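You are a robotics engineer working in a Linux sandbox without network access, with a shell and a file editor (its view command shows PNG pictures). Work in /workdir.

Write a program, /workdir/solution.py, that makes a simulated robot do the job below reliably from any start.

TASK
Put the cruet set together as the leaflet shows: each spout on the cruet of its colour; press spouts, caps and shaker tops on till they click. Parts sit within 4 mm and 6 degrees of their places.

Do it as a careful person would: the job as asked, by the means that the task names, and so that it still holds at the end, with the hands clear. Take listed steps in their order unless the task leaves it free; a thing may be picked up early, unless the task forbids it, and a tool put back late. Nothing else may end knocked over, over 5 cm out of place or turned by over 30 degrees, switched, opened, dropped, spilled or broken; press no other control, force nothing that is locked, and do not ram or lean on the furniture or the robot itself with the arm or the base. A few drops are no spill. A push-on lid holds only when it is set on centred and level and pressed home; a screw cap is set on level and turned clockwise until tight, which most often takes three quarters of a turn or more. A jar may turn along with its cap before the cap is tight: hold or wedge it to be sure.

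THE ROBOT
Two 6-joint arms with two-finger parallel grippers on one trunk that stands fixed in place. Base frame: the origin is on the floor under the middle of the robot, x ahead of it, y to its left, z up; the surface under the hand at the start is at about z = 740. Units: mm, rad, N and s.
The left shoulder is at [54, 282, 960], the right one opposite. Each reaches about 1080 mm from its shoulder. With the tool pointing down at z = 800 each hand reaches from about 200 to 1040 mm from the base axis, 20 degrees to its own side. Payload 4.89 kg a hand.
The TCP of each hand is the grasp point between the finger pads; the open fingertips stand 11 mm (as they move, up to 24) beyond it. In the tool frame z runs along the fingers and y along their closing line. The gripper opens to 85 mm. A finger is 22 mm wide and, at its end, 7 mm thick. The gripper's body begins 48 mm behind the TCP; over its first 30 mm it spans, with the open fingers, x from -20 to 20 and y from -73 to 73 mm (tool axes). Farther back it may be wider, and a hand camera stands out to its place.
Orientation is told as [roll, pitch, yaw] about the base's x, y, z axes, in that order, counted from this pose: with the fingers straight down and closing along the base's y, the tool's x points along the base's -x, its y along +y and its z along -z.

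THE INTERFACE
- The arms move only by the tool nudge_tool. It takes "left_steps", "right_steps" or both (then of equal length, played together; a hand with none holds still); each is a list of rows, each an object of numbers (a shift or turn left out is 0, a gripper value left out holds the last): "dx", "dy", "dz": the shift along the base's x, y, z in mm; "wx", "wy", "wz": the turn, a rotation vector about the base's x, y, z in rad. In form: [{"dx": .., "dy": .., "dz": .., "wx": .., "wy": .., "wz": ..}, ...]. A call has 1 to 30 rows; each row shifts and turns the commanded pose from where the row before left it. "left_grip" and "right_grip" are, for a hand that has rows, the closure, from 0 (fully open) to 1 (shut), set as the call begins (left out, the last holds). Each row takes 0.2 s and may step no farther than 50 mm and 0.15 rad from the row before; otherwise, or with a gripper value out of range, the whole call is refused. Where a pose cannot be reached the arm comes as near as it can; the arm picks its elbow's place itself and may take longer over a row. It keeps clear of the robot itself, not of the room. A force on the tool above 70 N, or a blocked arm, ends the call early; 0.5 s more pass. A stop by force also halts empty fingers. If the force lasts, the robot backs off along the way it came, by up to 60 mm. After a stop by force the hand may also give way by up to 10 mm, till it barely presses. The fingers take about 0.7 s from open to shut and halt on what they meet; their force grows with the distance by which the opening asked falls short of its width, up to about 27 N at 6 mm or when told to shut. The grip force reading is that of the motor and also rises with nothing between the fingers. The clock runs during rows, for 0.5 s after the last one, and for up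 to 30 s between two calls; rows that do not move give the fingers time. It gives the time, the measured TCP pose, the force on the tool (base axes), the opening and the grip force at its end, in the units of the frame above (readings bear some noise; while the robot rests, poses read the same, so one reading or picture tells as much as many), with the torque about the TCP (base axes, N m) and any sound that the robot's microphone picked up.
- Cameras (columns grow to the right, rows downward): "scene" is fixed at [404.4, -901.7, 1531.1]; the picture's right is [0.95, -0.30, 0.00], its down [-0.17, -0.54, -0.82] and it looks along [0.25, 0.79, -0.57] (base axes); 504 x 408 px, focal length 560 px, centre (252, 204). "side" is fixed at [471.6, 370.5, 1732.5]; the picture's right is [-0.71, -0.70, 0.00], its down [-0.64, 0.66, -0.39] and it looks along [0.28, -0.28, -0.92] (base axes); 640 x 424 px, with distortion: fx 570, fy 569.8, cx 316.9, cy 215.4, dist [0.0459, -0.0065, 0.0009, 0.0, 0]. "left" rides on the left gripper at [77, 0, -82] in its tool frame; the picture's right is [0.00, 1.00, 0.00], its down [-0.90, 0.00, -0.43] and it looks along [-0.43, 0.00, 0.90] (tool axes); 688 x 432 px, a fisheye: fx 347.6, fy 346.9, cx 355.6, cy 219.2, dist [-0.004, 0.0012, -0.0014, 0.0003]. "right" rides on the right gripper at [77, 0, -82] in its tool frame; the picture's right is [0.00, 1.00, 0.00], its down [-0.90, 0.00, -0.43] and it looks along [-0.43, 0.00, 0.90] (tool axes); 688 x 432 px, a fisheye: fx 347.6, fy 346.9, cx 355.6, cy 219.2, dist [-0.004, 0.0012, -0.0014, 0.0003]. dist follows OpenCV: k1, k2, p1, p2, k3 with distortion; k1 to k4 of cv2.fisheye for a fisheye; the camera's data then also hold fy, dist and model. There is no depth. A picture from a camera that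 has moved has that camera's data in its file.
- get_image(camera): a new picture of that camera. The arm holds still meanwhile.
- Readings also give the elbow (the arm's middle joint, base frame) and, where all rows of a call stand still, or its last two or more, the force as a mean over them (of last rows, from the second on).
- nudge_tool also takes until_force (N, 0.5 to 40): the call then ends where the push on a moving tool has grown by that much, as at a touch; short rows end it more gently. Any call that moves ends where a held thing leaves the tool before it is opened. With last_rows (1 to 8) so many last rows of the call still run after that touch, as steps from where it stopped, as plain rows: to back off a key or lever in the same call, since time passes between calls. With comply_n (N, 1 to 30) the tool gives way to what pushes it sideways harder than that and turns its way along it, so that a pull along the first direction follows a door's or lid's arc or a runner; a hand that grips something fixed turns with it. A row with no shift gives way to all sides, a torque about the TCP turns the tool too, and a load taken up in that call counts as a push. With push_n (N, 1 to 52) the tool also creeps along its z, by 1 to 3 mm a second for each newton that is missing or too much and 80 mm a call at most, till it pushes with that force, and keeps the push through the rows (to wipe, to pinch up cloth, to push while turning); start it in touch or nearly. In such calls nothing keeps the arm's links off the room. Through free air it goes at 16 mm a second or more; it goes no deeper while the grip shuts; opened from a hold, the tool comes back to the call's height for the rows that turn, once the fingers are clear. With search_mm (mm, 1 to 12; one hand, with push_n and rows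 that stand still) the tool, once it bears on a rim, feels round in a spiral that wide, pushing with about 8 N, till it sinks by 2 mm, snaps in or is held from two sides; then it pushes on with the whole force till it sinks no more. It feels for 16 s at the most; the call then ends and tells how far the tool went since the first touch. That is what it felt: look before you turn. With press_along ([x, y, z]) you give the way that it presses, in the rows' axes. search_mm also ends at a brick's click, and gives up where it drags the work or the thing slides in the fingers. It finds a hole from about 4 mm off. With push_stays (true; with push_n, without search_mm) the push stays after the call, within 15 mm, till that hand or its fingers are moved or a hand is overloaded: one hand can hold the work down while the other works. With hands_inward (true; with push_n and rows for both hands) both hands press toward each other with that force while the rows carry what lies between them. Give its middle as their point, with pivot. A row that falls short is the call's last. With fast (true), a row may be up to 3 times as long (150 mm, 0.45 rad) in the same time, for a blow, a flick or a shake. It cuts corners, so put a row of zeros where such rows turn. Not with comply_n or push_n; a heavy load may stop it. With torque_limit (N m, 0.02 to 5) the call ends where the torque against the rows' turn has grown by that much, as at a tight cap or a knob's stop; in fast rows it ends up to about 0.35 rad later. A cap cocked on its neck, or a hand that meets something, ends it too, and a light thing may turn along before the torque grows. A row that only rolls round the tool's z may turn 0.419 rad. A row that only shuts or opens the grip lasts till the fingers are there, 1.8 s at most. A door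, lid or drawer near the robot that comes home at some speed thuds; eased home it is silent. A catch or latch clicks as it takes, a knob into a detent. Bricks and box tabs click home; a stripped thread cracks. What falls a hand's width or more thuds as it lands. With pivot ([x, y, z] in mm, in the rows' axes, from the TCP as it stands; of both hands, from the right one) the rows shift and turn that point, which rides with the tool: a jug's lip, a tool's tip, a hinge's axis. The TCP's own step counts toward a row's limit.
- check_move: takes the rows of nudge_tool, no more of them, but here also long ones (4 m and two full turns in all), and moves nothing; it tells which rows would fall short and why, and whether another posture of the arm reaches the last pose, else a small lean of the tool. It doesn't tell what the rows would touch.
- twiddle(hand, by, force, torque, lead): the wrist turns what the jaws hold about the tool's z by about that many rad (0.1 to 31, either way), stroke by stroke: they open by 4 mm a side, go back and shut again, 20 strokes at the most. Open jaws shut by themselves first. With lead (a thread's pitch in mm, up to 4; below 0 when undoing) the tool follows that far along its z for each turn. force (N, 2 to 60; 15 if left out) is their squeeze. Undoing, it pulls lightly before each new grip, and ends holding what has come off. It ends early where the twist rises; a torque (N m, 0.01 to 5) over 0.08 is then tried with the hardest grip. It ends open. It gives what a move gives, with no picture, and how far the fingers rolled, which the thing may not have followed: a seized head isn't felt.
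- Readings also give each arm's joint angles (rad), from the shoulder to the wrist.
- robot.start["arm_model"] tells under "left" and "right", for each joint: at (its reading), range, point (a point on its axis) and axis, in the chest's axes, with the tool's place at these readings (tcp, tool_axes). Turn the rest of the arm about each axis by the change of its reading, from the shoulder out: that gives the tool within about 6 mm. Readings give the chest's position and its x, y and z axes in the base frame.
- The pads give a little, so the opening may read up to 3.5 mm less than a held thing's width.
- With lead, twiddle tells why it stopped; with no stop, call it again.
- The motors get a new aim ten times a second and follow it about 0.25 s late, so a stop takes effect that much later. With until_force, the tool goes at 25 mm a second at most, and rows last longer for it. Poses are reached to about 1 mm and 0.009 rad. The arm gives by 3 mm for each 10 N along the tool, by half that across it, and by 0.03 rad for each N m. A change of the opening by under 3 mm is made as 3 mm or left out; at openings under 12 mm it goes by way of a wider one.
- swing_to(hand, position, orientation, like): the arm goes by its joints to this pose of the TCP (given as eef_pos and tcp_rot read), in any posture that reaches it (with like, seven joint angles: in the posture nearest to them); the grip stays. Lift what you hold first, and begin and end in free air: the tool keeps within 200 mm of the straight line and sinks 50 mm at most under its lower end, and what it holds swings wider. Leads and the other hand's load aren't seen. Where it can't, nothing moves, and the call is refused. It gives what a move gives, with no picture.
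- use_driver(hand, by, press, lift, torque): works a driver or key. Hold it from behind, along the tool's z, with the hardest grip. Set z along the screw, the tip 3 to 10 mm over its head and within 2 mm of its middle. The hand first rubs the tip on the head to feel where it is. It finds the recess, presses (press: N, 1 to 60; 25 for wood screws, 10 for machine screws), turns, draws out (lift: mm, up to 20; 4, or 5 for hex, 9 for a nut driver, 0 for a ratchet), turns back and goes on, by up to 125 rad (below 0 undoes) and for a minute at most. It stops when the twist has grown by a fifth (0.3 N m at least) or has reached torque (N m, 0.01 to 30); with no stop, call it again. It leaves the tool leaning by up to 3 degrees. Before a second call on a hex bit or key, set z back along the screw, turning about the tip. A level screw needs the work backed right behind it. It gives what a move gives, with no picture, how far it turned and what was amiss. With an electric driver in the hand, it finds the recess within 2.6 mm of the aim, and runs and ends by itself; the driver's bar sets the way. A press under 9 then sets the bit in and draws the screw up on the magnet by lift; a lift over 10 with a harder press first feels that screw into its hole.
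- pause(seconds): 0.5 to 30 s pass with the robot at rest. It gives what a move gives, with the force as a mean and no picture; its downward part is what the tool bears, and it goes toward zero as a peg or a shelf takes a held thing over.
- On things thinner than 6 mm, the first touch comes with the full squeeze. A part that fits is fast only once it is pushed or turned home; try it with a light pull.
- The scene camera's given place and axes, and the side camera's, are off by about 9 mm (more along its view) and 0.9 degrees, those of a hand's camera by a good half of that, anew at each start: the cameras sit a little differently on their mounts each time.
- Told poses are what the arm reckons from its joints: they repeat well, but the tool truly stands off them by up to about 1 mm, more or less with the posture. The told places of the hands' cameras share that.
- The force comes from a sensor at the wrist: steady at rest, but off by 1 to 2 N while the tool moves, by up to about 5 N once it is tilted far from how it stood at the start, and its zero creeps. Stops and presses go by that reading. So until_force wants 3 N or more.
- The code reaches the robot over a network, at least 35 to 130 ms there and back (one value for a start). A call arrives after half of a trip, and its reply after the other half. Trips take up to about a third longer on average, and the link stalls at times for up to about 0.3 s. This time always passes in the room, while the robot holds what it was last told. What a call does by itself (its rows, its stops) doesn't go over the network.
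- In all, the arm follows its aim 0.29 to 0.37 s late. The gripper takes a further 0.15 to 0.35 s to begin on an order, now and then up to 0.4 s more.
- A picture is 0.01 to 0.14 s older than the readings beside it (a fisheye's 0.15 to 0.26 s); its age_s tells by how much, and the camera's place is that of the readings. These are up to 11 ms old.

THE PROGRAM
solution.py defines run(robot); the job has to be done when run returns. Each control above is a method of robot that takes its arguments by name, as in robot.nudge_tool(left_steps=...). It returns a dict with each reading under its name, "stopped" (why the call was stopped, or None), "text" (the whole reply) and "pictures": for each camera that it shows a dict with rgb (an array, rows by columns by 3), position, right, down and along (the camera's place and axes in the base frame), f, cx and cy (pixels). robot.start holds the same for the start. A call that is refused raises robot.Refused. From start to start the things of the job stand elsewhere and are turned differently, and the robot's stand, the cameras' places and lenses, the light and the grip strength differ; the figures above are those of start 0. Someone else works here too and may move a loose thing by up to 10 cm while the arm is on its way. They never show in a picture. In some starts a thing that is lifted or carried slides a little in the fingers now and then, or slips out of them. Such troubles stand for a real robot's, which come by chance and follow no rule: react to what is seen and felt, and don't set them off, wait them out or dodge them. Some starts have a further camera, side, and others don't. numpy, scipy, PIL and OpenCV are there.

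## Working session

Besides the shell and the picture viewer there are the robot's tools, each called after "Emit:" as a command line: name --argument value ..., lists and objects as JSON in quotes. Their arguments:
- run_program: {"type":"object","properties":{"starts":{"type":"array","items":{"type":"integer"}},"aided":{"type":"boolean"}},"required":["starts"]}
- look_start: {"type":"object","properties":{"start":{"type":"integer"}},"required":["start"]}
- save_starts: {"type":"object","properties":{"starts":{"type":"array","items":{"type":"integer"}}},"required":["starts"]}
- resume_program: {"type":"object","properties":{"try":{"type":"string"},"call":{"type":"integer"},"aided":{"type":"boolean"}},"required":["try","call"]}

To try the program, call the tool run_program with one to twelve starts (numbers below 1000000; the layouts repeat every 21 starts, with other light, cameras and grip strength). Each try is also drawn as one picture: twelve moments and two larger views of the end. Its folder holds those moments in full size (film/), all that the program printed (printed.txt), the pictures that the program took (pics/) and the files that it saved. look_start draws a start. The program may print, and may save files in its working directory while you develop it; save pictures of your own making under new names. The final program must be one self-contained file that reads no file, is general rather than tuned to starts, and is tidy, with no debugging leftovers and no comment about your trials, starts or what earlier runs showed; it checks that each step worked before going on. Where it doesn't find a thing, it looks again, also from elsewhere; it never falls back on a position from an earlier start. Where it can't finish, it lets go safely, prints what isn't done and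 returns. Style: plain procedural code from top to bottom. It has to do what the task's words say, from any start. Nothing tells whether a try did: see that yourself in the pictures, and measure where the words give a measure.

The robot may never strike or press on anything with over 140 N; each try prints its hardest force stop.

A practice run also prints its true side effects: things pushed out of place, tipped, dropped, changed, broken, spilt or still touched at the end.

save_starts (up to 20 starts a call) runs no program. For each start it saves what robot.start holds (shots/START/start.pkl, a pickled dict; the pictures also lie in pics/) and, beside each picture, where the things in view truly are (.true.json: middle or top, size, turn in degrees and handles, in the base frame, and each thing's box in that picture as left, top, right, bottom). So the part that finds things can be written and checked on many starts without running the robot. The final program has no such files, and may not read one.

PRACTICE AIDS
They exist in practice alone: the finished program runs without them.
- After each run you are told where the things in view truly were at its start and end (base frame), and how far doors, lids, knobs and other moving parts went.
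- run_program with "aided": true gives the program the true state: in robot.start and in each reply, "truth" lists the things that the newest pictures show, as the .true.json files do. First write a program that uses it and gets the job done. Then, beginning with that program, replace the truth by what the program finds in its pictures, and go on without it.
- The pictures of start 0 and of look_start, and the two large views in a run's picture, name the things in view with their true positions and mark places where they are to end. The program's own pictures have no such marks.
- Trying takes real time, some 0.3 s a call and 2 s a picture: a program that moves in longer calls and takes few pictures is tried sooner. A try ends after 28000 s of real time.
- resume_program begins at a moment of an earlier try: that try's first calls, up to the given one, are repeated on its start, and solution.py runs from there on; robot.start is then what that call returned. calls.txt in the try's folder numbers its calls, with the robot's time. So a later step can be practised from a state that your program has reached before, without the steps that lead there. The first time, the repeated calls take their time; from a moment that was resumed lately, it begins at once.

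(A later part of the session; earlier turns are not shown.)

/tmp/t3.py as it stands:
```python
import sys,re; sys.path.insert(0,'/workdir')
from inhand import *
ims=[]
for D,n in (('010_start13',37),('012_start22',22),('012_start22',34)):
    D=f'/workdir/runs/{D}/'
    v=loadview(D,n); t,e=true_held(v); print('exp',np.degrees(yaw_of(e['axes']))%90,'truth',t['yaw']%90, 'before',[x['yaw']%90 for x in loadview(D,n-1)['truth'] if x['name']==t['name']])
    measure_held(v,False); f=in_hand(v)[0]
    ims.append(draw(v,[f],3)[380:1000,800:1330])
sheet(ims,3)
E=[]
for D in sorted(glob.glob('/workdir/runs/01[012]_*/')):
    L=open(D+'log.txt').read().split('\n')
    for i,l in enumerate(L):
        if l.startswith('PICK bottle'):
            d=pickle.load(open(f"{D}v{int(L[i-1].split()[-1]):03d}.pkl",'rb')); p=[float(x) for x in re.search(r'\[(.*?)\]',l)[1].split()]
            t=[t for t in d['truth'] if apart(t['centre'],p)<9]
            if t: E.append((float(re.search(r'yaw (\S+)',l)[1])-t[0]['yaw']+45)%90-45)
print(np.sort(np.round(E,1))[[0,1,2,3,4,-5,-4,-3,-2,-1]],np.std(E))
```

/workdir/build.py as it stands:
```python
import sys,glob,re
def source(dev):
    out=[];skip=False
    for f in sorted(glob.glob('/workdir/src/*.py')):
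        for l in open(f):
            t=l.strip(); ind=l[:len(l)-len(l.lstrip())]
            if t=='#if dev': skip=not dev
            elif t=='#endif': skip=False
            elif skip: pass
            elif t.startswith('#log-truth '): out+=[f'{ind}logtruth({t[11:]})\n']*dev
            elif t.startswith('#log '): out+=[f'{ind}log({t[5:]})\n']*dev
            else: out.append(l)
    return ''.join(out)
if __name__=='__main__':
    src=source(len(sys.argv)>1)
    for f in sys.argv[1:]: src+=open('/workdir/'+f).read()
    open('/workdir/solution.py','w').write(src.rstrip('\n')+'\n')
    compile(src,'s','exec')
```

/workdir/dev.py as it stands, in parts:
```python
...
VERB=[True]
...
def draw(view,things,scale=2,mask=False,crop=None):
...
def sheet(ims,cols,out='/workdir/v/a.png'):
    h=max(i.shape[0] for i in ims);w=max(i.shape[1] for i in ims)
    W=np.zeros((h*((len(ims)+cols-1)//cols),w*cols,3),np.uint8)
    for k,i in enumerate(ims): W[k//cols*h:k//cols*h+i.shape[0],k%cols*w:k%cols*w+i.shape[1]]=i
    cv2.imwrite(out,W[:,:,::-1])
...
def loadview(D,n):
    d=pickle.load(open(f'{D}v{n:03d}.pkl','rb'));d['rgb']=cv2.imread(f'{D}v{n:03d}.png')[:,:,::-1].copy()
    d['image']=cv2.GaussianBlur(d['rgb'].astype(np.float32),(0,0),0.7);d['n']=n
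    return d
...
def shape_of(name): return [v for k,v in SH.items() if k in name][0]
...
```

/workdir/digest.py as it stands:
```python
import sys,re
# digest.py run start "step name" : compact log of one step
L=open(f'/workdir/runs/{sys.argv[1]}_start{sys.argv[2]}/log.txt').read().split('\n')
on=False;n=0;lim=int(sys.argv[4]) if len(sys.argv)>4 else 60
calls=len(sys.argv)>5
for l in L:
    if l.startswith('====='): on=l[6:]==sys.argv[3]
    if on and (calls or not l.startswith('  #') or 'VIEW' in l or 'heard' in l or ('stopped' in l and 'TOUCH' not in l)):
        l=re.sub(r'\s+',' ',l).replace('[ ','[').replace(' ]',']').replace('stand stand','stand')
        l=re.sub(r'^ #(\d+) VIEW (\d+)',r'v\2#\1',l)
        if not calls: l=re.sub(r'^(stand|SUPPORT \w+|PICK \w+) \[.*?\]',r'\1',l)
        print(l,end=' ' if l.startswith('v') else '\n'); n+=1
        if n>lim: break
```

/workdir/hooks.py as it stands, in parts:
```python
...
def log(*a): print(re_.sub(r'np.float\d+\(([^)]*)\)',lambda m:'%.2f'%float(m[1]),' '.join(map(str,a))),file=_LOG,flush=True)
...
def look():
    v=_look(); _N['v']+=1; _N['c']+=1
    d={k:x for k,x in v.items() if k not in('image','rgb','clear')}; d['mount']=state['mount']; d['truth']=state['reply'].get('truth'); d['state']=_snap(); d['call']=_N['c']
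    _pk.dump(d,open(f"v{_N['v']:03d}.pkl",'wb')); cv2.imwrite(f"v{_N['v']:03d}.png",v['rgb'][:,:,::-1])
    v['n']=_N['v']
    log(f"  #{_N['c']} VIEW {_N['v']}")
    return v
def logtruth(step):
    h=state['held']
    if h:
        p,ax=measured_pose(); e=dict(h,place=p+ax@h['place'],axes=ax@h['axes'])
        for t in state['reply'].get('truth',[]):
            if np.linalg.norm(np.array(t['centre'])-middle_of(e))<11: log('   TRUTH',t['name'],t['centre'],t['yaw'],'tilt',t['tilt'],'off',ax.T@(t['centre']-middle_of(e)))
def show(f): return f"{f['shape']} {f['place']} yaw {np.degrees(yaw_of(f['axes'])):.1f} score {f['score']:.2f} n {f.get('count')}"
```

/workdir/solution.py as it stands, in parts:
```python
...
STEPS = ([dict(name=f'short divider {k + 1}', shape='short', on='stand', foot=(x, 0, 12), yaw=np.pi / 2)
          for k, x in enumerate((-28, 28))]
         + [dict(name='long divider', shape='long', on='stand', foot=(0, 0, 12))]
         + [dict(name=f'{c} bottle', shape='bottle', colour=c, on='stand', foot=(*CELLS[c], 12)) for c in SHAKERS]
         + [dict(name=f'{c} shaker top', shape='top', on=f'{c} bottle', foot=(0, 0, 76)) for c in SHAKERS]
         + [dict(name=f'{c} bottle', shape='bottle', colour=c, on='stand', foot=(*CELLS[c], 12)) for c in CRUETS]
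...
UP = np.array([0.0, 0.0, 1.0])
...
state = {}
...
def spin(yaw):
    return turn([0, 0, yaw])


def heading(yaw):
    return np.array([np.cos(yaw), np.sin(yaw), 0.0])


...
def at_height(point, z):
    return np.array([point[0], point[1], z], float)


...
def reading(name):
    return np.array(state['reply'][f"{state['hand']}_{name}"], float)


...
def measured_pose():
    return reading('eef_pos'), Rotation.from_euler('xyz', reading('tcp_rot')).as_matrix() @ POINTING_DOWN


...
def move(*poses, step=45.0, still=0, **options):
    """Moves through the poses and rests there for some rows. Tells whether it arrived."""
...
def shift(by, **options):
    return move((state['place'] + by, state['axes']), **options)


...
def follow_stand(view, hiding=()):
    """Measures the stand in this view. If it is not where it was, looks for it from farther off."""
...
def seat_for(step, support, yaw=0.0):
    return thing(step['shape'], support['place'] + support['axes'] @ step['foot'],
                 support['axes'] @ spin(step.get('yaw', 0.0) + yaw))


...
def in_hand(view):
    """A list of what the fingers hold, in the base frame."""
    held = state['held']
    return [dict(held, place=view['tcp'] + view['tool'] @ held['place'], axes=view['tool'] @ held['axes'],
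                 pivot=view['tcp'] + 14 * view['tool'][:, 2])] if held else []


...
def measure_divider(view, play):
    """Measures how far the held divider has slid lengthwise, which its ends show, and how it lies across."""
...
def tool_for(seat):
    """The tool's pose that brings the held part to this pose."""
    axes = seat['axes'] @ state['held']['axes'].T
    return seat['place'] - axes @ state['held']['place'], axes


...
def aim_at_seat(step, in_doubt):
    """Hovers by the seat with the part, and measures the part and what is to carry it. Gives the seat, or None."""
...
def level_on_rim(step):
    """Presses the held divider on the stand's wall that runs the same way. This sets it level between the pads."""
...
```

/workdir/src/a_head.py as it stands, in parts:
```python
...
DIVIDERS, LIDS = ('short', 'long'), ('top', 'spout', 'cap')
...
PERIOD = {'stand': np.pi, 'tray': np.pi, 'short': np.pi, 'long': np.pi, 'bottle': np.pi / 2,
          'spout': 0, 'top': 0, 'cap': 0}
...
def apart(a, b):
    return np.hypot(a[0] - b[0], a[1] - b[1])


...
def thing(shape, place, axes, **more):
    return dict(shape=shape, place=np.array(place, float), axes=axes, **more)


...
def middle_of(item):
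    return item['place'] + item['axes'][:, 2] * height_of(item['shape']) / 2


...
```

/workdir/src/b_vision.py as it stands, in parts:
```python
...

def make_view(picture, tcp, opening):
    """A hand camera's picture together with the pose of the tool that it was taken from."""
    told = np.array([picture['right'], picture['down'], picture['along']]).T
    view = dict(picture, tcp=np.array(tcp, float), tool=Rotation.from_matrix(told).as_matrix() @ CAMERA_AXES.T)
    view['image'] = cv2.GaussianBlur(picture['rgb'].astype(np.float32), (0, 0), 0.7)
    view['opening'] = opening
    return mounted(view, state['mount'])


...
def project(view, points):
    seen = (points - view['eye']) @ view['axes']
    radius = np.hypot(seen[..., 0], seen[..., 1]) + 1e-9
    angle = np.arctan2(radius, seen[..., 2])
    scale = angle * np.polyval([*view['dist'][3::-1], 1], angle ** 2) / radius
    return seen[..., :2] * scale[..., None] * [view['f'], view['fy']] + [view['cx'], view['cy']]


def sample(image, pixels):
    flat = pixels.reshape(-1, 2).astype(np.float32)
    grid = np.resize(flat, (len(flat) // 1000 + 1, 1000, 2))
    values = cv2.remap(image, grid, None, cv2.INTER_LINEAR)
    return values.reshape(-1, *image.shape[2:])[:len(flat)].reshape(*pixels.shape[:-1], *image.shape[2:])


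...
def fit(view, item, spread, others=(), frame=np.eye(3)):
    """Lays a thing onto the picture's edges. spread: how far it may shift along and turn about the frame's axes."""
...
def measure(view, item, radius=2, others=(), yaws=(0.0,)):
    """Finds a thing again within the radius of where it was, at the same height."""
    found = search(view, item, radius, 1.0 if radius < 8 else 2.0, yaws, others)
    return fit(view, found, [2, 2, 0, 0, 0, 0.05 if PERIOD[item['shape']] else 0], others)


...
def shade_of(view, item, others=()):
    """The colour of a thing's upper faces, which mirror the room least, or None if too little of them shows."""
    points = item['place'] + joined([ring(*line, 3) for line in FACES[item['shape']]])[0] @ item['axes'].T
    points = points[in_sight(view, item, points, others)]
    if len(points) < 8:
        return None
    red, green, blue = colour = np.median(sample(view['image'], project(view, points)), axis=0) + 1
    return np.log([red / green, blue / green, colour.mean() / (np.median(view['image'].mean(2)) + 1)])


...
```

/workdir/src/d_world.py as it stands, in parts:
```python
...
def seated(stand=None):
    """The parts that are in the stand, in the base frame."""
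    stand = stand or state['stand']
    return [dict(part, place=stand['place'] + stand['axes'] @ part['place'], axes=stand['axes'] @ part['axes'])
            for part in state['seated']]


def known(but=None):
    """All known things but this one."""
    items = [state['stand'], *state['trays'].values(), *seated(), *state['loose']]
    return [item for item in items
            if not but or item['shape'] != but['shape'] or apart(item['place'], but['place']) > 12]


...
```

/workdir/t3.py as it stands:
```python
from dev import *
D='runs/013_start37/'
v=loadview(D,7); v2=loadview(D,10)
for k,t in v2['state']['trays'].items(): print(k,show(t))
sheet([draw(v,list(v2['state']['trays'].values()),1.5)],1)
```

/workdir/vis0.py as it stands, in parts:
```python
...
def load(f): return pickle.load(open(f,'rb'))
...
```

```bash
cd /workdir
cat > exp5.py <<'E'

def restore(path):
    d=_pk.load(open(path,'rb')); state.update(d['state'])
def run(robot):
    state.update(robot=robot,reply=robot.start)
    restore('/workdir/runs/013_start47/v020.pkl')
    step=STEPS[2]
    view=look()
    measure_divider(view,1.25); follow_stand(view,in_hand(view))
    seat=seat_for(step,state['stand'],state['held']['turn'])
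    log('SEAT',show(dict(seat,score=0)))
    for dyaw in (0,0.007,-0.007):
      for dx in (0,1,-1):
        row=[]
        for dy in (0,0.6,-0.6):
            s=dict(seat,place=seat['place']+seat['axes']@[dx,dy,0],axes=seat['axes']@spin(dyaw))
            place,axes=tool_for(s)
            move((place+45*UP,axes),(place+39*UP,axes),step=15,still=2)
            move((place+36*UP,axes),(place+27*UP,axes),step=3.5,until_force=3)
            p,a=measured_pose(); h=state['held']; e=p+a@h['place']; ax=a@h['axes']
            log('TRY',dyaw,dx,dy,'meas',(e-seat['place'])@seat['axes'],'rot',np.degrees(Rotation.from_matrix(seat['axes'].T@ax).as_rotvec()),'F',reading('wrist_force')@seat['axes'],'T',reading('wrist_torque')@seat['axes'])
            shift(12*UP)
    look()
E
python3 build.py hooks.py exp5.py && tail -3 solution.py
```

```text
            log('TRY',dyaw,dx,dy,'meas',(e-seat['place'])@seat['axes'],'rot',np.degrees(Rotation.from_matrix(seat['axes'].T@ax).as_rotvec()),'F',reading('wrist_force')@seat['axes'],'T',reading('wrist_torque')@seat['axes'])
            shift(12*UP)
    look()
```

Emit:
resume_program --try "013_start47" --call 70 --aided true

```text
start 47: the program ran to its end; ended at 246 s after 83 calls; force stops 0; side effects: cruet long is still touched; picture: runs/014_start47/film.png
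truly, at the start (base frame, mm): marble cruet stand middle [839.0, 172.0, 763.0], turned 164.0 degrees; short divider middle [1020.0, 394.0, 761.0], turned -133.0 degrees; short divider middle [1060.0, 357.0, 761.0], turned -133.0 degrees; long divider middle [1101.0, 320.0, 761.0], turned -133.0 degrees; brown soy cruet middle [739.0, -9.0, 788.0], turned -135.0 degrees; blue vinegar cruet middle [682.0, -65.0, 788.0], turned -135.0 degrees; yellow patis cruet middle [625.0, -121.0, 788.0], turned -135.0 degrees; red ketchup cruet middle [682.0, 48.0, 788.0], turned -135.0 degrees; square salt shaker middle [620.0, -17.0, 788.0], turned 51.0 degrees; square pepper shaker middle [569.0, -65.0, 788.0], turned -135.0 degrees; brown cruet spout middle [465.0, 28.0, 760.0], turned 128.0 degrees; white spout cap middle [992.0, 523.0, 752.0], turned -133.0 degrees; blue cruet spout middle [613.0, 127.0, 760.0], turned -135.0 degrees; white spout cap middle [958.0, 486.0, 752.0], turned -133.0 degrees; yellow cruet spout middle [516.0, -27.0, 760.0], turned 120.0 degrees; white spout cap middle [924.0, 449.0, 752.0], turned -133.0 degrees
truly, at the end (base frame, mm): marble cruet stand middle [839.0, 172.0, 763.0], turned 164.0 degrees; short divider middle [866.0, 164.0, 769.0], turned -106.0 degrees; short divider middle [812.0, 179.0, 769.0], turned -106.0 degrees; long divider middle [840.0, 173.0, 815.0], turned -16.0 degrees; brown soy cruet middle [739.0, -9.0, 788.0], turned -135.0 degrees; blue vinegar cruet middle [682.0, -65.0, 788.0], turned -135.0 degrees; yellow patis cruet middle [625.0, -121.0, 788.0], turned -135.0 degrees; red ketchup cruet middle [682.0, 48.0, 788.0], turned -135.0 degrees; square salt shaker middle [620.0, -17.0, 788.0], turned 51.0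 degrees; square pepper shaker middle [569.0, -65.0, 788.0], turned -135.0 degrees; brown cruet spout middle [465.0, 28.0, 760.0], turned 128.0 degrees; white spout cap middle [904.0, 604.0, 752.0], turned -133.0 degrees; blue cruet spout middle [613.0, 127.0, 760.0], turned -135.0 degrees; white spout cap middle [870.0, 567.0, 752.0], turned -133.0 degrees; yellow cruet spout middle [516.0, -27.0, 760.0], turned 120.0 degrees; white spout cap middle [836.0, 530.0, 752.0], turned -133.0 degrees
```

```bash
cd /workdir && grep -v "^  #" runs/014_start47/log.txt | sed 's/  */ /g; s/\[ /[/g' | cut -c1-170
```

```text
HELD 0.44 n 102 [-0.75 -0.17 -0.01] yaw 0.29
stand stand [839.43 172.68 739.88] yaw 164.5 score 0.36 n 356 [-0.38 0.37 0. ]
SEAT long [839.43 172.68 751.88] yaw 164.5 score 0.00 n None
TRY 0 0 0 meas [-0.27 0.43 26.49] rot [0.11 -0. 0.12] F [-0.17 -0.15 -0.2 ] T [0.05 -0.04 0. ]
TRY 0 0 0.6 meas [0.1 0.85 26.69] rot [0. 0. -0.02] F [-0.19 -1.92 0.2 ] T [0.04 -0.06 -0.08]
TRY 0 0 -0.6 meas [0.01 -0.21 27.19] rot [0.11 -0. 0.12] F [0.26 -0.55 -0.2 ] T [0.13 0.03 0.03]
TRY 0 1 0 meas [1.09 0.39 32.49] rot [0.11 -0. 0.12] F [-0.83 0.39 0.5 ] T [0.01 -0.05 -0.02]
TRY 0 1 0.6 meas [1.04 0.22 31.99] rot [0.16 -0. 0.14] F [0.3 -0.33 -0.1 ] T [0.09 0.04 0.02]
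TRY 0 1 -0.6 meas [0.32 -1.29 34.69] rot [-0.27 0. 0.01] F [0.48 -0.59 0. ] T [0.13 0.06 0.03]
TRY 0 -1 0 meas [-0.34 0.58 26.8 ] rot [0.49 -0.12 -0.04] F [0.95 -0.05 0.2 ] T [0.05 0.14 0.02]
TRY 0 -1 0.6 meas [-1.11 0.72 33.39] rot [0. 0. -0.02] F [0.18 -0.26 -0.6 ] T [0.09 -0.02 0.01]
TRY 0 -1 -0.6 meas [-1.17 -0.55 33.19] rot [0. 0. -0.02] F [1.47 0.3 1. ] T [0.07 0.05 -0.01]
TRY 0.007 0 0 meas [-0.17 -0.04 26.7 ] rot [-0. -0.11 0.43] F [0.72 0.41 0.1 ] T [0.09 0.06 -0.05]
TRY 0.007 0 0.6 meas [0.87 1.09 32.7 ] rot [-0. -0.11 0.49] F [0.19 -0.67 -0.6 ] T [0.16 -0.01 0.02]
TRY 0.007 0 -0.6 meas [-0.64 -0.29 27.15] rot [0. 0.4 0.09] F [0.34 -0.11 -0.1 ] T [0.12 0.04 0. ]
TRY 0.007 1 0 meas [-0.21 -0.32 35.89] rot [-0.11 0. 0.46] F [0.13 -0.48 -0.1 ] T [0.13 0.02 0.02]
TRY 0.007 1 0.6 meas [1.35 0.42 32.29] rot [-0.11 0. 0.46] F [-0.2 -0.78 0.4 ] T [0.14 0.09 0.03]
TRY 0.007 1 -0.6 meas [0.97 -0.82 34.29] rot [-0.11 0. 0.46] F [-0.18 -0.47 0.2 ] T [0.12 -0.01 0.01]
TRY 0.007 -1 0 meas [-0.66 0.22 30.72] rot [0.27 -0.29 0.41] F [0.81 -0.29 0. ] T [0.09 0.01 0.01]
TRY 0.007 -1 0.6 meas [-1.26 0.37 32.86] rot [-0.11 0.29 0.29] F [1.23 -0.7 0.4 ] T [0.09 0.11 -0.02]
TRY 0.007 -1 -0.6 meas [-1.06 -0.05 32.6 ] rot [0.16 -0.11 0.37] F [1.29 -0.16 0.5 ] T [0.07 -0. 0.01]
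TRY -0.007 0 0 meas [-0.07 0.23 27.18] rot [0.11 0.06 -0.45] F [-0.11 -0.34 0.4 ] T [0.1 0.01 0.02]
TRY -0.007 0 0.6 meas [-0.19 1.03 33.38] rot [0.11 0.06 -0.45] F [0.59 -0.25 0.3 ] T [0.09 0.08 0.04]
TRY -0.007 0 -0.6 meas [0.41 -0.73 33.72] rot [-0.38 -0.23 -0.43] F [0.33 -0.43 -0.3 ] T [0.12 0.03 0.04]
TRY -0.007 1 0 meas [1.28 0.32 32.48] rot [0. 0.11 -0.48] F [-0.6 -0.06 0.5 ] T [0.05 0.09 0.01]
TRY -0.007 1 0.6 meas [1.13 0.63 32.08] rot [0.11 0.11 0.01] F [-0.54 0.06 0.5 ] T [0.03 0.04 -0.01]
TRY -0.007 1 -0.6 meas [0.76 -0.04 26.83] rot [-0.28 -0.34 -0.4 ] F [1.01 0.49 -0.2 ] T [0.09 0.09 0.07]
TRY -0.007 -1 0 meas [-1.69 -0.15 33.08] rot [0.06 0.11 -0.52] F [0.85 -0.08 0.2 ] T [0.04 0.01 0.02]
TRY -0.007 -1 0.6 meas [-1.2 1.41 33.18] rot [0. 0.11 -0.43] F [0.64 -0.44 0.2 ] T [0.07 0.1 0.04]
TRY -0.007 -1 -0.6 meas [-0.46 -1.11 33.18] rot [0. 0.06 -0.54] F [0.33 -0.43 -0.2 ] T [0.12 0.02 0.03]
```

```bash
cd /workdir && cat > t3.py <<'E'
from dev import *
ims=[]
for D,n in (('runs/013_start47/',20),('runs/013_start49/',23),('runs/013_start35/',13),('runs/013_start35/',12)):
    v=loadview(D,n); state.update(v['state'])
    ims.append(draw(v,in_hand(v),1.15))
sheet(ims,2)
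E
python3 t3.py
```

```text
(no output)
```

View /workdir/v/a.png

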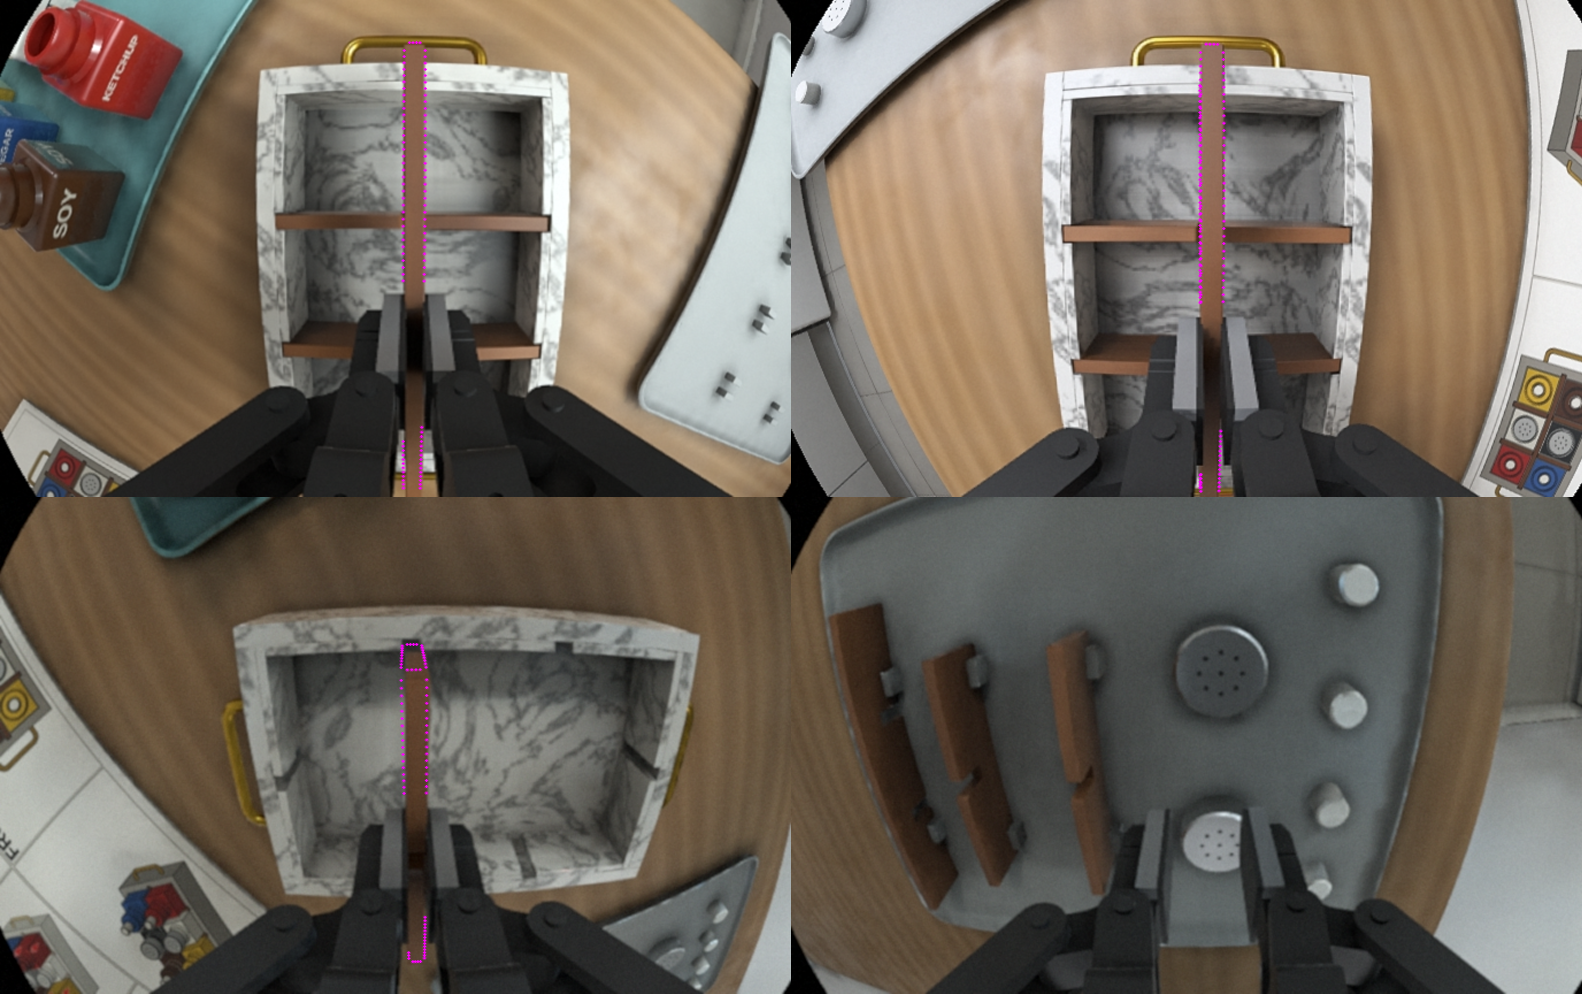

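```bash
cd /workdir && cat > t3.py <<'E'
from dev import *
D='runs/013_start35/'
v=loadview(D,12); state.update(v['state'])
h=loadview(D,13)['state']['held']['origin']; print(show(h))
T=[t for t in v['truth'] if 'short' in t['name']]; print(T)
t=min(T,key=lambda t:apart(t['centre'],h['place']))
tt=thing('short',[*t['centre'][:2],744],spin(np.radians(t['yaw'])))
print((tt['place']-h['place'])@h['axes'], state['stand']['place'])
print(show(fit(v,tt,[2,2,0,0,0,.05])))
v['rgb']=np.clip(v['rgb']*1.8,0,255).astype(np.uint8)
sheet([draw(v,[x],3,crop=(middle_of(h),135)) for x in (h,tt)],2)
E
python3 t3.py; sed -n '1,/===== short divider 1/p' runs/013_start35/log.txt | grep "short\|mount"| cut -c1-150
```

```text
short [448.46 875.76 744.11] yaw 83.9 score 0.22 n 164
[{'name': 'short divider', 'centre': [450.0, 878.0, 761.0], 'size': [112.0, 6.0, 34.0], 'yaw': -95.0, 'tilt': 0, 'foot_top_z': [744.0, 778.0]}, {'name': 'short divider', 'centre': [504.0, 874.0, 761.0], 'size': [112.0, 6.0, 34.0], 'yaw': -95.0, 'tilt': 0, 'foot_top_z': [744.0, 778.0]}]
[ 2.39 -1.3  -0.11] [485.23 562.81 740.11]
short [448.66 877.31 744.  ] yaw -96.1 score 0.22 n 161
mount [-1.29 -2.11  1.56] [ 0.15 -0.03  0.99] stand [485.23 562.81 740.11] yaw 154.5 score 0.45 n 691 0.1799967658940662 0.4064606726169586
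  cand short [449.3  878.32 744.11] yaw 84.0 score 0.23 n 188 None True
  cand short [448.49 878.58 744.11] yaw 84.0 score 0.22 n 176 None False
  cand short [556.05 849.87 744.11] yaw 83.8 score 0.13 n 186 None False
  cand short [555.9  839.01 744.11] yaw 83.8 score 0.13 n 190 None False
  cand short [555.87 838.81 744.11] yaw 83.8 score 0.12 n 192 None False
  cand short [554.96 839.83 744.11] yaw 83.8 score 0.11 n 186 None False
  cand short [507.58 751.64 744.11] yaw 174.0 score 0.05 n 190 None True
  cand short [484.38 754.06 744.11] yaw 174.1 score 0.05 n 188 None True
  cand short [487.09 760.38 744.11] yaw 174.1 score 0.03 n 186 None True
  cand short [316.97 891.56 744.11] yaw 84.0 score 0.03 n 194 None True
  cand short [321.45 933.66 744.11] yaw 83.9 score 0.02 n 196 None True
  cand short [ 414.01 1003.91  744.11] yaw 174.0 score -0.01 n 194 None True
  cand short [518.27 993.02 744.11] yaw 174.0 score -0.01 n 189 None True
  cand short [457.36 999.4  744.11] yaw 174.1 score -0.03 n 188 None True
LOOSE None short [449.3  878.32 744.11] yaw 84.0 score 0.23 n 188 None
===== short divider 1
```

View /workdir/v/a.png

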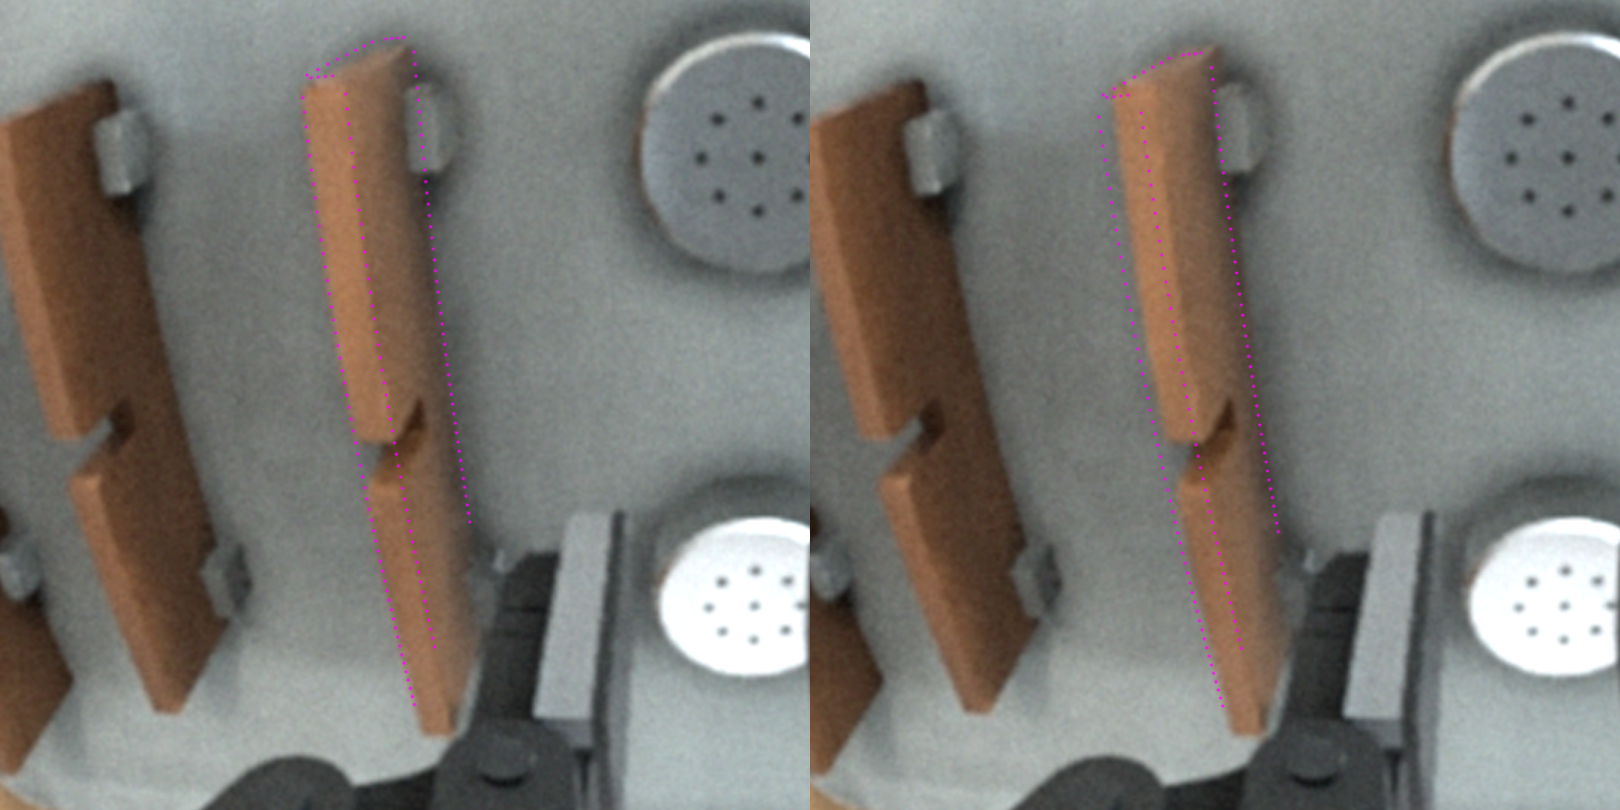

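```bash
cd /workdir && cat > t4.py <<'E'
from dev import *
import re,sys
from multiprocessing import Pool
VERB[0]=False
def boost(v,k,s=1.0):
    rgb=v['rgb'].astype(np.float32); grey=rgb.mean(2,keepdims=True)
    v['image']=cv2.GaussianBlur(grey,(0,0),0.7)[...,None]+k*cv2.GaussianBlur(rgb-grey,(0,0),s if k>1 else 0.7)
def items():
    for D in sorted(glob.glob('/workdir/runs/01[23]_*/')):
        L=open(D+'log.txt').read().split('\n')
        for i,l in enumerate(L):
            if l.startswith(('PICK short','PICK long')): yield D,int(L[i-1].split()[-1]),l
def work(a):
    D,n,l=a; v=loadview(D,n); state.update(v['state'])
    x=[float(q) for q in re.findall(r'-?\d+\.?\d*',l.split('[')[1])]; dd=[float(q) for q in re.findall(r'-?\d+\.?\d*',l.split('[')[2])]
    sh=l.split()[1]; part=thing(sh,np.array(x[:3])-dd[:3],spin(np.radians(x[3])))
    T=[t for t in v['truth'] if sh in t['name'] and apart(t['centre'],part['place'])<12]
    if not T: return
    out=[]
    for k in (1,2,3,4):
        boost(v,k)
        f=measure(v,part,5,known(),(-0.06,-0.03,0,0.03,0.06))
        e=(f['place']-T[0]['centre'])@f['axes']*np.sign(f['axes'][:,0]@v['tool'][:,0])
        out+=[e[0],e[1],f['score']]
    return D[-12:-1],n,out
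if __name__=='__main__':
    R=[r for r in Pool(8).map(work,list(items())) if r]
    A=np.array([r[2] for r in R]); print(len(A)); print('mean',A.mean(0)); print('std ',A.std(0)); print('min ',A.min(0)); print('max ',A.max(0))
    for r in R:
        if np.abs(np.array(r[2])[[0,3,6,9]]-np.median(A[:,0])).max()>1.3: print(r[0],r[1],np.array(r[2]))
E
nproc; time python3 t4.py
```

```text
2
58
mean [ 0.14 -0.07  0.4   0.12 -0.07  0.43  0.12 -0.07  0.44  0.12 -0.07  0.46]
std  [0.76 0.72 0.09 0.67 0.72 0.08 0.67 0.72 0.07 0.67 0.71 0.07]
min  [-1.42 -2.5   0.2  -1.23 -2.46  0.26 -1.22 -2.45  0.3  -1.22 -2.44  0.31]
max  [2.39 2.66 0.56 1.85 2.62 0.56 1.88 2.58 0.58 1.85 2.56 0.6 ]
012_start33 18 [ 1.37 -2.48  0.39  0.73 -2.46  0.44  0.71 -2.44  0.44  0.68 -2.42  0.44]
013_start35 12 [ 2.39 -1.29  0.22  0.85 -1.31  0.28  0.86 -1.31  0.31  0.85 -1.31  0.34]
013_start35 25 [ 1.68 -0.28  0.2   1.7  -0.29  0.26  1.66 -0.29  0.3   1.62 -0.29  0.34]
013_start35 28 [ 1.83 -0.27  0.2   1.85 -0.3   0.27  1.88 -0.33  0.32  1.85 -0.33  0.35]
013_start37 12 [-1.42 -0.28  0.22 -0.66 -0.27  0.28 -0.6  -0.26  0.33 -0.6  -0.25  0.35]
013_start47 26 [ 1.39 -0.71  0.53  1.39 -0.69  0.56  1.39 -0.67  0.58  1.37 -0.65  0.6 ]
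real	0m8.474s
user	0m15.004s
sys	0m0.654s
```

```bash
cd /workdir && cat > t5.py <<'E'
from t4 import *
KS=(1,2.5)
def items():
    for D in sorted(glob.glob('/workdir/runs/01[23]_*/')):
        L=open(D+'log.txt').read().split('\n')
        for i,l in enumerate(L):
            if l.startswith(('PICK','SUPPORT','RESULT','stand stand')):
                j=i
                while 'VIEW' not in L[j]: j-=1
                yield D,int(L[j].split()[-1]),l
def work(a):
    D,n,l=a; v=loadview(D,n); state.update(v['state'])
    x=[float(q) for q in re.findall(r'-?\d+\.?\d*',l.split('[')[1])]; dd=[float(q) for q in re.findall(r'-?\d+\.?\d*',l.split('[')[2])]
    sh=l.split('[')[0].split()[-1]; kind=l.split()[0]; part=thing(sh,np.array(x[:3])-dd[:3],spin(np.radians(x[3])))
    if kind=='stand' and n%3: return
    T=[t for t in v['truth'] if sh==shape_of(t['name']) and apart(t['centre'],part['place'])<8]
    out=[]
    for k in KS:
        boost(v,k)
        if kind=='PICK': f=measure(v,part,5,known(),(-0.06,-0.03,0,0.03,0.06) if PERIOD[sh] else [0])
        elif kind=='stand': f=measure(v,part,6,seated()+state['loose']+in_hand(v),(-.02,0,.02))
        elif kind=='SUPPORT': f=measure(v,part,3,known(part)+in_hand(v))
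        else: f=measure(v,part,2,[] if sh in DIVIDERS else known())
        out+=[apart(f['place'],T[0]['centre']) if T else np.nan,f['score']]
    return kind+' '+sh,D[-12:-1],n,out
if __name__=='__main__':
    R=[r for r in Pool(2).map(work,list(items())) if r]
    for key in sorted({r[0] for r in R}):
        A=np.array([r[3] for r in R if r[0]==key])
        print(f'{key:15}',len(A),'err rms',np.sqrt(np.nanmean(A[:,0::2]**2,0)),'max',np.nanmax(A[:,0::2],0),'score mean',A[:,1::2].mean(0),'min',A[:,1::2].min(0))
E
time python3 t5.py 2>&1 | grep -v Warn | grep -v "^  "
```

```text
PICK bottle     104 err rms [0.88 0.88] max [2.23 2.23] score mean [0.37 0.4 ] min [0.26 0.27]
PICK cap        57 err rms [1.04 1.04] max [2.89 2.89] score mean [0.31 0.32] min [0.18 0.2 ]
PICK long       20 err rms [1.12 1.09] max [2.83 2.55] score mean [0.41 0.45] min [0.2  0.29]
PICK short      39 err rms [1.03 0.93] max [2.72 2.6 ] score mean [0.38 0.42] min [0.14 0.18]
PICK spout      66 err rms [0.75 0.75] max [1.56 1.53] score mean [0.35 0.39] min [0. 0.]
PICK top        34 err rms [nan nan] max [nan nan] score mean [0.38 0.38] min [0.3 0.3]
RESULT bottle   101 err rms [0.75 0.75] max [2.1 2.1] score mean [0.36 0.38] min [0.23 0.24]
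RESULT cap      57 err rms [1.02 1.01] max [2.64 2.66] score mean [0.37 0.38] min [-0.01 -0.02]
RESULT long     17 err rms [0.87 0.87] max [1.69 1.69] score mean [0.45 0.49] min [0.31 0.33]
RESULT short    36 err rms [1.26 1.22] max [2.84 2.85] score mean [0.34 0.38] min [0.22 0.26]
RESULT spout    64 err rms [1.3 1.3] max [2.36 2.35] score mean [0.28 0.29] min [0.22 0.21]
RESULT top      34 err rms [nan nan] max [nan nan] score mean [0.38 0.39] min [0.27 0.32]
SUPPORT bottle  98 err rms [0.82 0.82] max [1.99 2.  ] score mean [0.38 0.4 ] min [0.24 0.25]
SUPPORT spout   60 err rms [0.85 0.85] max [2.03 2.  ] score mean [0.27 0.27] min [0.21 0.21]
stand stand     99 err rms [0.81 0.82] max [1.84 1.87] score mean [0.41 0.41] min [0.19 0.17]
real	0m54.851s
user	1m31.869s
sys	0m7.838s
```

```bash
cd /workdir && python3 - <<'E'
import re
s=open('src/b_vision.py').read()
s=s.replace("""    view['image'] = cv2.GaussianBlur(picture['rgb'].astype(np.float32), (0, 0), 0.7)
    view['opening'] = opening
""","""    view.update(image=with_strong_hues(picture['rgb']), opening=opening)
""")
s=s.replace('''def make_view(''','''def with_strong_hues(rgb):
    """A smoothed picture in which a change of hue counts for more than a shadow."""
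    grey = rgb.mean(2, keepdims=True, dtype=np.float32)
    return cv2.GaussianBlur(grey, (0, 0), 0.7)[..., None] + 2.5 * cv2.GaussianBlur(rgb - grey, (0, 0), 1.0)


def make_view(''')
s=s.replace("""np.median(sample(view['image'], project(view, points)), axis=0) + 1
    return np.log([red / green, blue / green, colour.mean() / (np.median(view['image'].mean(2)) + 1)])""","""np.median(sample(view['rgb'], project(view, points)), axis=0) + 1
    return np.log([red / green, blue / green, colour.mean() / (np.median(view['rgb'].mean(2)) + 1)])""")
open('src/b_vision.py','w').write(s)
s=open('dev.py').read()
s=s.replace("d['image']=cv2.GaussianBlur(d['rgb'].astype(np.float32),(0,0),0.7)","d['image']=with_strong_hues(d['rgb'])")
open('dev.py','w').write(s)
E
cat > exp5.py <<'E'

def restore(path):
    d=_pk.load(open(path,'rb')); state.update(d['state'])
def run(robot):
    state.update(robot=robot,reply=robot.start)
    restore('/workdir/runs/013_start47/v020.pkl')
    step=STEPS[2]; depth=34
    h0=dict(state['held']); 
    for dx,dy,dyaw in ((1.3,0,0),(-1.3,0,0),(0,1.3,0),(0,-1.1,0),(2,0,0),(-2,0,0),(1.2,1.2,0),(-1.2,-1,0),(0,2,0),(0,0,.015),(1,0,-.015),(0,1,.012)):
        seat=aim_at_seat(step,False)
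        s=dict(seat,place=seat['place']+seat['axes']@[dx,dy,0],axes=seat['axes']@spin(dyaw))
        place,axes=tool_for(s)
        move((place+43*UP,axes),(place+39*UP,axes),step=15,still=2)
        move((place+36*UP,axes),(place+20*UP,axes),step=3.5,until_force=4)
        a=reading('eef_pos')[2]-place[2]; b=c=None
        if a>25:
            level=place+(min(a,depth)-2)*UP
            move((level,axes),*[(level+r*heading(t),axes) for r in (1.1,1.9) for t in np.arange(0,6.2,np.pi/4)],(level,axes),step=3)
            f=reading('wrist_force')
            move((place+20*UP,axes),step=3.5,until_force=4)
            b=reading('eef_pos')[2]-place[2]
            move((place-5*UP,axes),step=3.5,until_force=6)
            c=reading('eef_pos')[2]-place[2]
            log('TRY',dx,dy,dyaw,np.array([a,b,c]),f); logtruth(step)
        else: log('TRY',dx,dy,dyaw,'in at once')
        move((at_height(state['place'],place[2]+depth+10),axes),step=12)
        level_on_rim(step)
    look()
E
python3 build.py hooks.py exp5.py && tail -3 solution.py
```

```text
        move((at_height(state['place'],place[2]+depth+10),axes),step=12)
        level_on_rim(step)
    look()
```

Emit:
resume_program --try "013_start47" --call 70 --aided true

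```text
start 47: the program ran to its end; ended at 347 s after 115 calls; force stops 0; side effects: cruet long is still touched; picture: runs/015_start47/film.png
truly, at the start (base frame, mm): marble cruet stand middle [839.0, 172.0, 763.0], turned 164.0 degrees; short divider middle [1020.0, 394.0, 761.0], turned -133.0 degrees; short divider middle [1060.0, 357.0, 761.0], turned -133.0 degrees; long divider middle [1101.0, 320.0, 761.0], turned -133.0 degrees; brown soy cruet middle [739.0, -9.0, 788.0], turned -135.0 degrees; blue vinegar cruet middle [682.0, -65.0, 788.0], turned -135.0 degrees; yellow patis cruet middle [625.0, -121.0, 788.0], turned -135.0 degrees; red ketchup cruet middle [682.0, 48.0, 788.0], turned -135.0 degrees; square salt shaker middle [620.0, -17.0, 788.0], turned 51.0 degrees; square pepper shaker middle [569.0, -65.0, 788.0], turned -135.0 degrees; brown cruet spout middle [465.0, 28.0, 760.0], turned 128.0 degrees; white spout cap middle [992.0, 523.0, 752.0], turned -133.0 degrees; blue cruet spout middle [613.0, 127.0, 760.0], turned -135.0 degrees; white spout cap middle [958.0, 486.0, 752.0], turned -133.0 degrees; yellow cruet spout middle [516.0, -27.0, 760.0], turned 120.0 degrees; white spout cap middle [924.0, 449.0, 752.0], turned -133.0 degrees
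truly, at the end (base frame, mm): marble cruet stand middle [839.0, 172.0, 763.0], turned 164.0 degrees; short divider middle [866.0, 164.0, 769.0], turned -106.0 degrees; short divider middle [812.0, 179.0, 769.0], turned -105.0 degrees; long divider middle [856.0, 228.0, 803.0], turned -15.0 degrees; brown soy cruet middle [739.0, -9.0, 788.0], turned -135.0 degrees; blue vinegar cruet middle [682.0, -65.0, 788.0], turned -135.0 degrees; yellow patis cruet middle [625.0, -121.0, 788.0], turned -135.0 degrees; red ketchup cruet middle [682.0, 48.0, 788.0], turned -135.0 degrees; square salt shaker middle [620.0, -17.0, 788.0], turned 51.0 degrees; square pepper shaker middle [569.0, -65.0, 788.0], turned -135.0 degrees; brown cruet spout middle [465.0, 28.0, 760.0], turned 128.0 degrees; white spout cap middle [904.0, 604.0, 752.0], turned -133.0 degrees; blue cruet spout middle [613.0, 127.0, 760.0], turned -135.0 degrees; white spout cap middle [870.0, 567.0, 752.0], turned -133.0 degrees; yellow cruet spout middle [516.0, -27.0, 760.0], turned 120.0 degrees; white spout cap middle [836.0, 530.0, 752.0], turned -133.0 degrees
```

```bash
cd /workdir && grep -v "^  #" runs/015_start47/log.txt | grep -v "LEVEL\|marble" | sed 's/  */ /g; s/\[ /[/g; s/stand stand/st/; s/TRUTH long divider//' | cut -c1-170 | paste -sd' ' | sed 's/HELD/\nHELD/g'
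```

```text
HELD 0.46 n 103 [0.18 -0.17 -0.12] yaw 0.3 st [839.42 172.67 739.88] yaw 164.5 score 0.42 n 360 [-0.39 0.36 0. ] TRY 1.3 0 0 in at once 
HELD 0.46 n 105 [0.05 -0.06 0.01] yaw 0.05 st [839.4 172.77 739.88] yaw 164.5 score 0.44 n 352 [-0.02 0.1 0. ] TRY -1.3 0 0 [33.41 30.11 22.81] [0.5 -0.7 2.2]   [844.0, 171.0, 793.0] -16.0 tilt 9 off [-1.75 -0.5 -1.92] 
HELD 0.45 n 103 [0.25 -0.02 -0.04] yaw -0.02 st [839.53 172.62 739.88] yaw 164.5 score 0.48 n 357 [0.13 -0.16 0. ] TRY 0 1.3 0 [34.46 30.06 28.46] [-1.6 3.2 0.5]   [839.0, 171.0, 797.0] -16.0 tilt 1 off [-1.29 -1.16 -0.05] 
HELD 0.46 n 104 [-0.52 0.01 -0.05] yaw -0.01 st [839.65 172.65 739.88] yaw 164.5 score 0.40 n 359 [0.12 0.03 0. ] TRY 0 -1.1 0 [32.15 28.95 22.85] [-6.8 2.1 4.1]   [843.0, 172.0, 793.0] -16.0 tilt 9 off [-1.75 -0.96 -1.88] 
HELD 0.47 n 103 [0.46 -0.06 -0.13] yaw 0.07 st [839.62 172.71 739.88] yaw 164.5 score 0.52 n 352 [-0.03 0.06 0. ] TRY 2 0 0 in at once 
HELD 0.48 n 103 [-0.21 -0.01 0.01] yaw -0.02 st [839.48 172.51 739.88] yaw 164.5 score 0.51 n 356 [-0.14 -0.2 0. ] TRY -2 0 0 [33.01 31.31 26.81] [-0.3 -1. 3. ]   [843.0, 172.0, 796.0] -16.0 tilt 5 off [-1.54 -0.39 -0.81] 
HELD 0.47 n 104 [-0.25 0. -0.07] yaw -0.01 st [839.66 172.64 739.88] yaw 164.5 score 0.52 n 354 [0.18 0.13 0. ] TRY 1.2 1.2 0 [31.83 20.73 15.13] [0.9 3. 0.4]   [839.0, 171.0, 784.0] -16.0 tilt 1 off [-1.36 -1.13 -0.4 ] 
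HELD 0.47 n 103 [0.28 -0. 0. ] yaw 0.0 st [839.56 172.76 739.88] yaw 164.5 score 0.50 n 350 [-0.1 0.12 0. ] TRY -1.2 -1 0 [32.5 29.5 23.9] [-0.2 -1.1 2.1]   [843.0, 172.0, 794.0] -15.0 tilt 8 off [-2.07 -0.27 -1.89] 
HELD 0.47 n 101 [-0.54 0.03 -0.17] yaw -0.04 st [839.42 172.4 739.88] yaw 164.5 score 0.48 n 352 [-0.13 -0.36 0. ] TRY 0 2 0 [33.93 33.33 33.33] [-2.1 -0.9 3.4]   [841.0, 169.0, 803.0] -16.0 tilt 0 off [-1.41 -0.57 -1.26] 
HELD 0.46 n 99 [-0.32 -0.02 0.11] yaw 0.03 st [839.68 172.59 739.88] yaw 164.5 score 0.53 n 348 [0.26 0.19 0. ] TRY 0 0 0.015 [33.61 30.91 28.41] [-4.3 1.3 3.8]   [841.0, 172.0, 798.0] -15.0 tilt 4 off [-0.52 -0.67 -0.93] 
HELD 0.46 n 100 [0.28 0.01 -0.12] yaw -0.01 st [839.54 172.52 739.88] yaw 164.5 score 0.53 n 351 [-0.15 -0.08 0. ] TRY 1 0 -0.015 [32.68 19.88 -0.22] [0. 1. -0.2]   [839.0, 172.0, 769.0] -16.0 tilt 0 off [-0.85 -0.72 -0.59] 
HELD 0.47 n 100 [0.17 -0.02 0.02] yaw 0.03 st [839.52 172.42 739.88] yaw 164.5 score 0.50 n 350 [-0.02 -0.1 0. ] TRY 0 1 0.012 [34.32 32.02 28.52] [0.5 0.1 2.2]   [841.0, 170.0, 798.0] -16.0 tilt 4 off [-1.23 -0.76 -1.01]
```

```bash
cd /workdir
for s in "35 brown spout cap" "35 blue spout cap" "38 yellow bottle"; do python3 digest.py 013 ${s%% *} "${s#* }" 14 | cut -c1-140 | grep "stand\|SUPP"; done; grep -h -B3 -A3 "left the tool" runs/006_start0/log.txt | cut -c1-200; python3 - <<'E'
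import pickle
s=pickle.load(open('/workdir/shots/0/start.pkl','rb'))
m=s['arm_model']['left']; print({k:v for k,v in m.items() if k in('range','at')}); print(s['arm_model']['right']['range'])
E
```

```text
SUPPORT spout yaw -9.7 score 0.25 n 159 [2.34 1.12 0.]
v72#351 stand yaw 154.6 score 0.27 n 254 [1.35 1.02 0.]
SUPPORT spout yaw 19.9 score 0.29 n 160 [-1.21 -1.25 0.]
v76#366 stand yaw 154.5 score 0.23 n 409 [-0.12 -0.47 0.]
v77#368 stand again stand [485.57 562.49 740.11] yaw 154.5 score 0.36 n 322 [-0.02 0.08 0.]
stand yaw 122.3 score 0.33 n 87 [-0.65 1.95 0.]
v41#186 stand yaw 122.2 score 0.27 n 126 [1. -1.98 0.]
v42#188 stand again stand [830.82 31.17 739.75] yaw 122.2 score 0.26 n 466 [0.07 -2.01 0.]
v43#190 stand again stand [831.27 31.05 739.75] yaw 122.2 score 0.40 n 463 [0.52 -2.13 0.]
long [997.31 245.08 814.1 ] yaw -128.94 tilt 1.2 score 0.53 n 126 [ 8.92 -0.41 60.99]
(np.float64(513.5215104014882), np.float64(2.7044912932070746), np.float64(-0.1131290253994367))
(np.float64(919.7053148243555), np.float64(-0.25750605721746334), np.float64(-0.3289337134897543))
  #76 t=115.9 n=42 d=[-210.3  -85.1    7.7]  p=[847.8,160.4,859.2] F=[0.2,-0.6,-0.7] T=[0.11,-0.04,0.02] w=0.0 stopped in row 23: the held thing left the tool; the commanded pose is now the measured o
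  #77 VIEW 28
stand [796.16  94.62 740.88] yaw 143.12 tilt 0.0 score 0.51 n 337
long [869.84 155.18 801.94] yaw 49.22 tilt 66.6 score -0.03 n 112 [ 9.4  -0.33 60.86]
{'at': [0.04259, 0.31102, 0.0, 1.40045, 1.71287, 1.57045, 0.04276], 'range': [[-2.96706, 2.96706], [-1.65806, 1.95477], [0.0, 0.0], [0.03491, 2.86234], [-1.15192, 4.76475], [-2.96706, 2.96706], [-3.05433, 3.05433]]}
[[-2.96706, 2.96706], [-1.65806, 1.95477], [0.0, 0.0], [0.03491, 2.86234], [-1.15192, 4.76475], [-2.96706, 2.96706], [-3.05433, 3.05433]]
```

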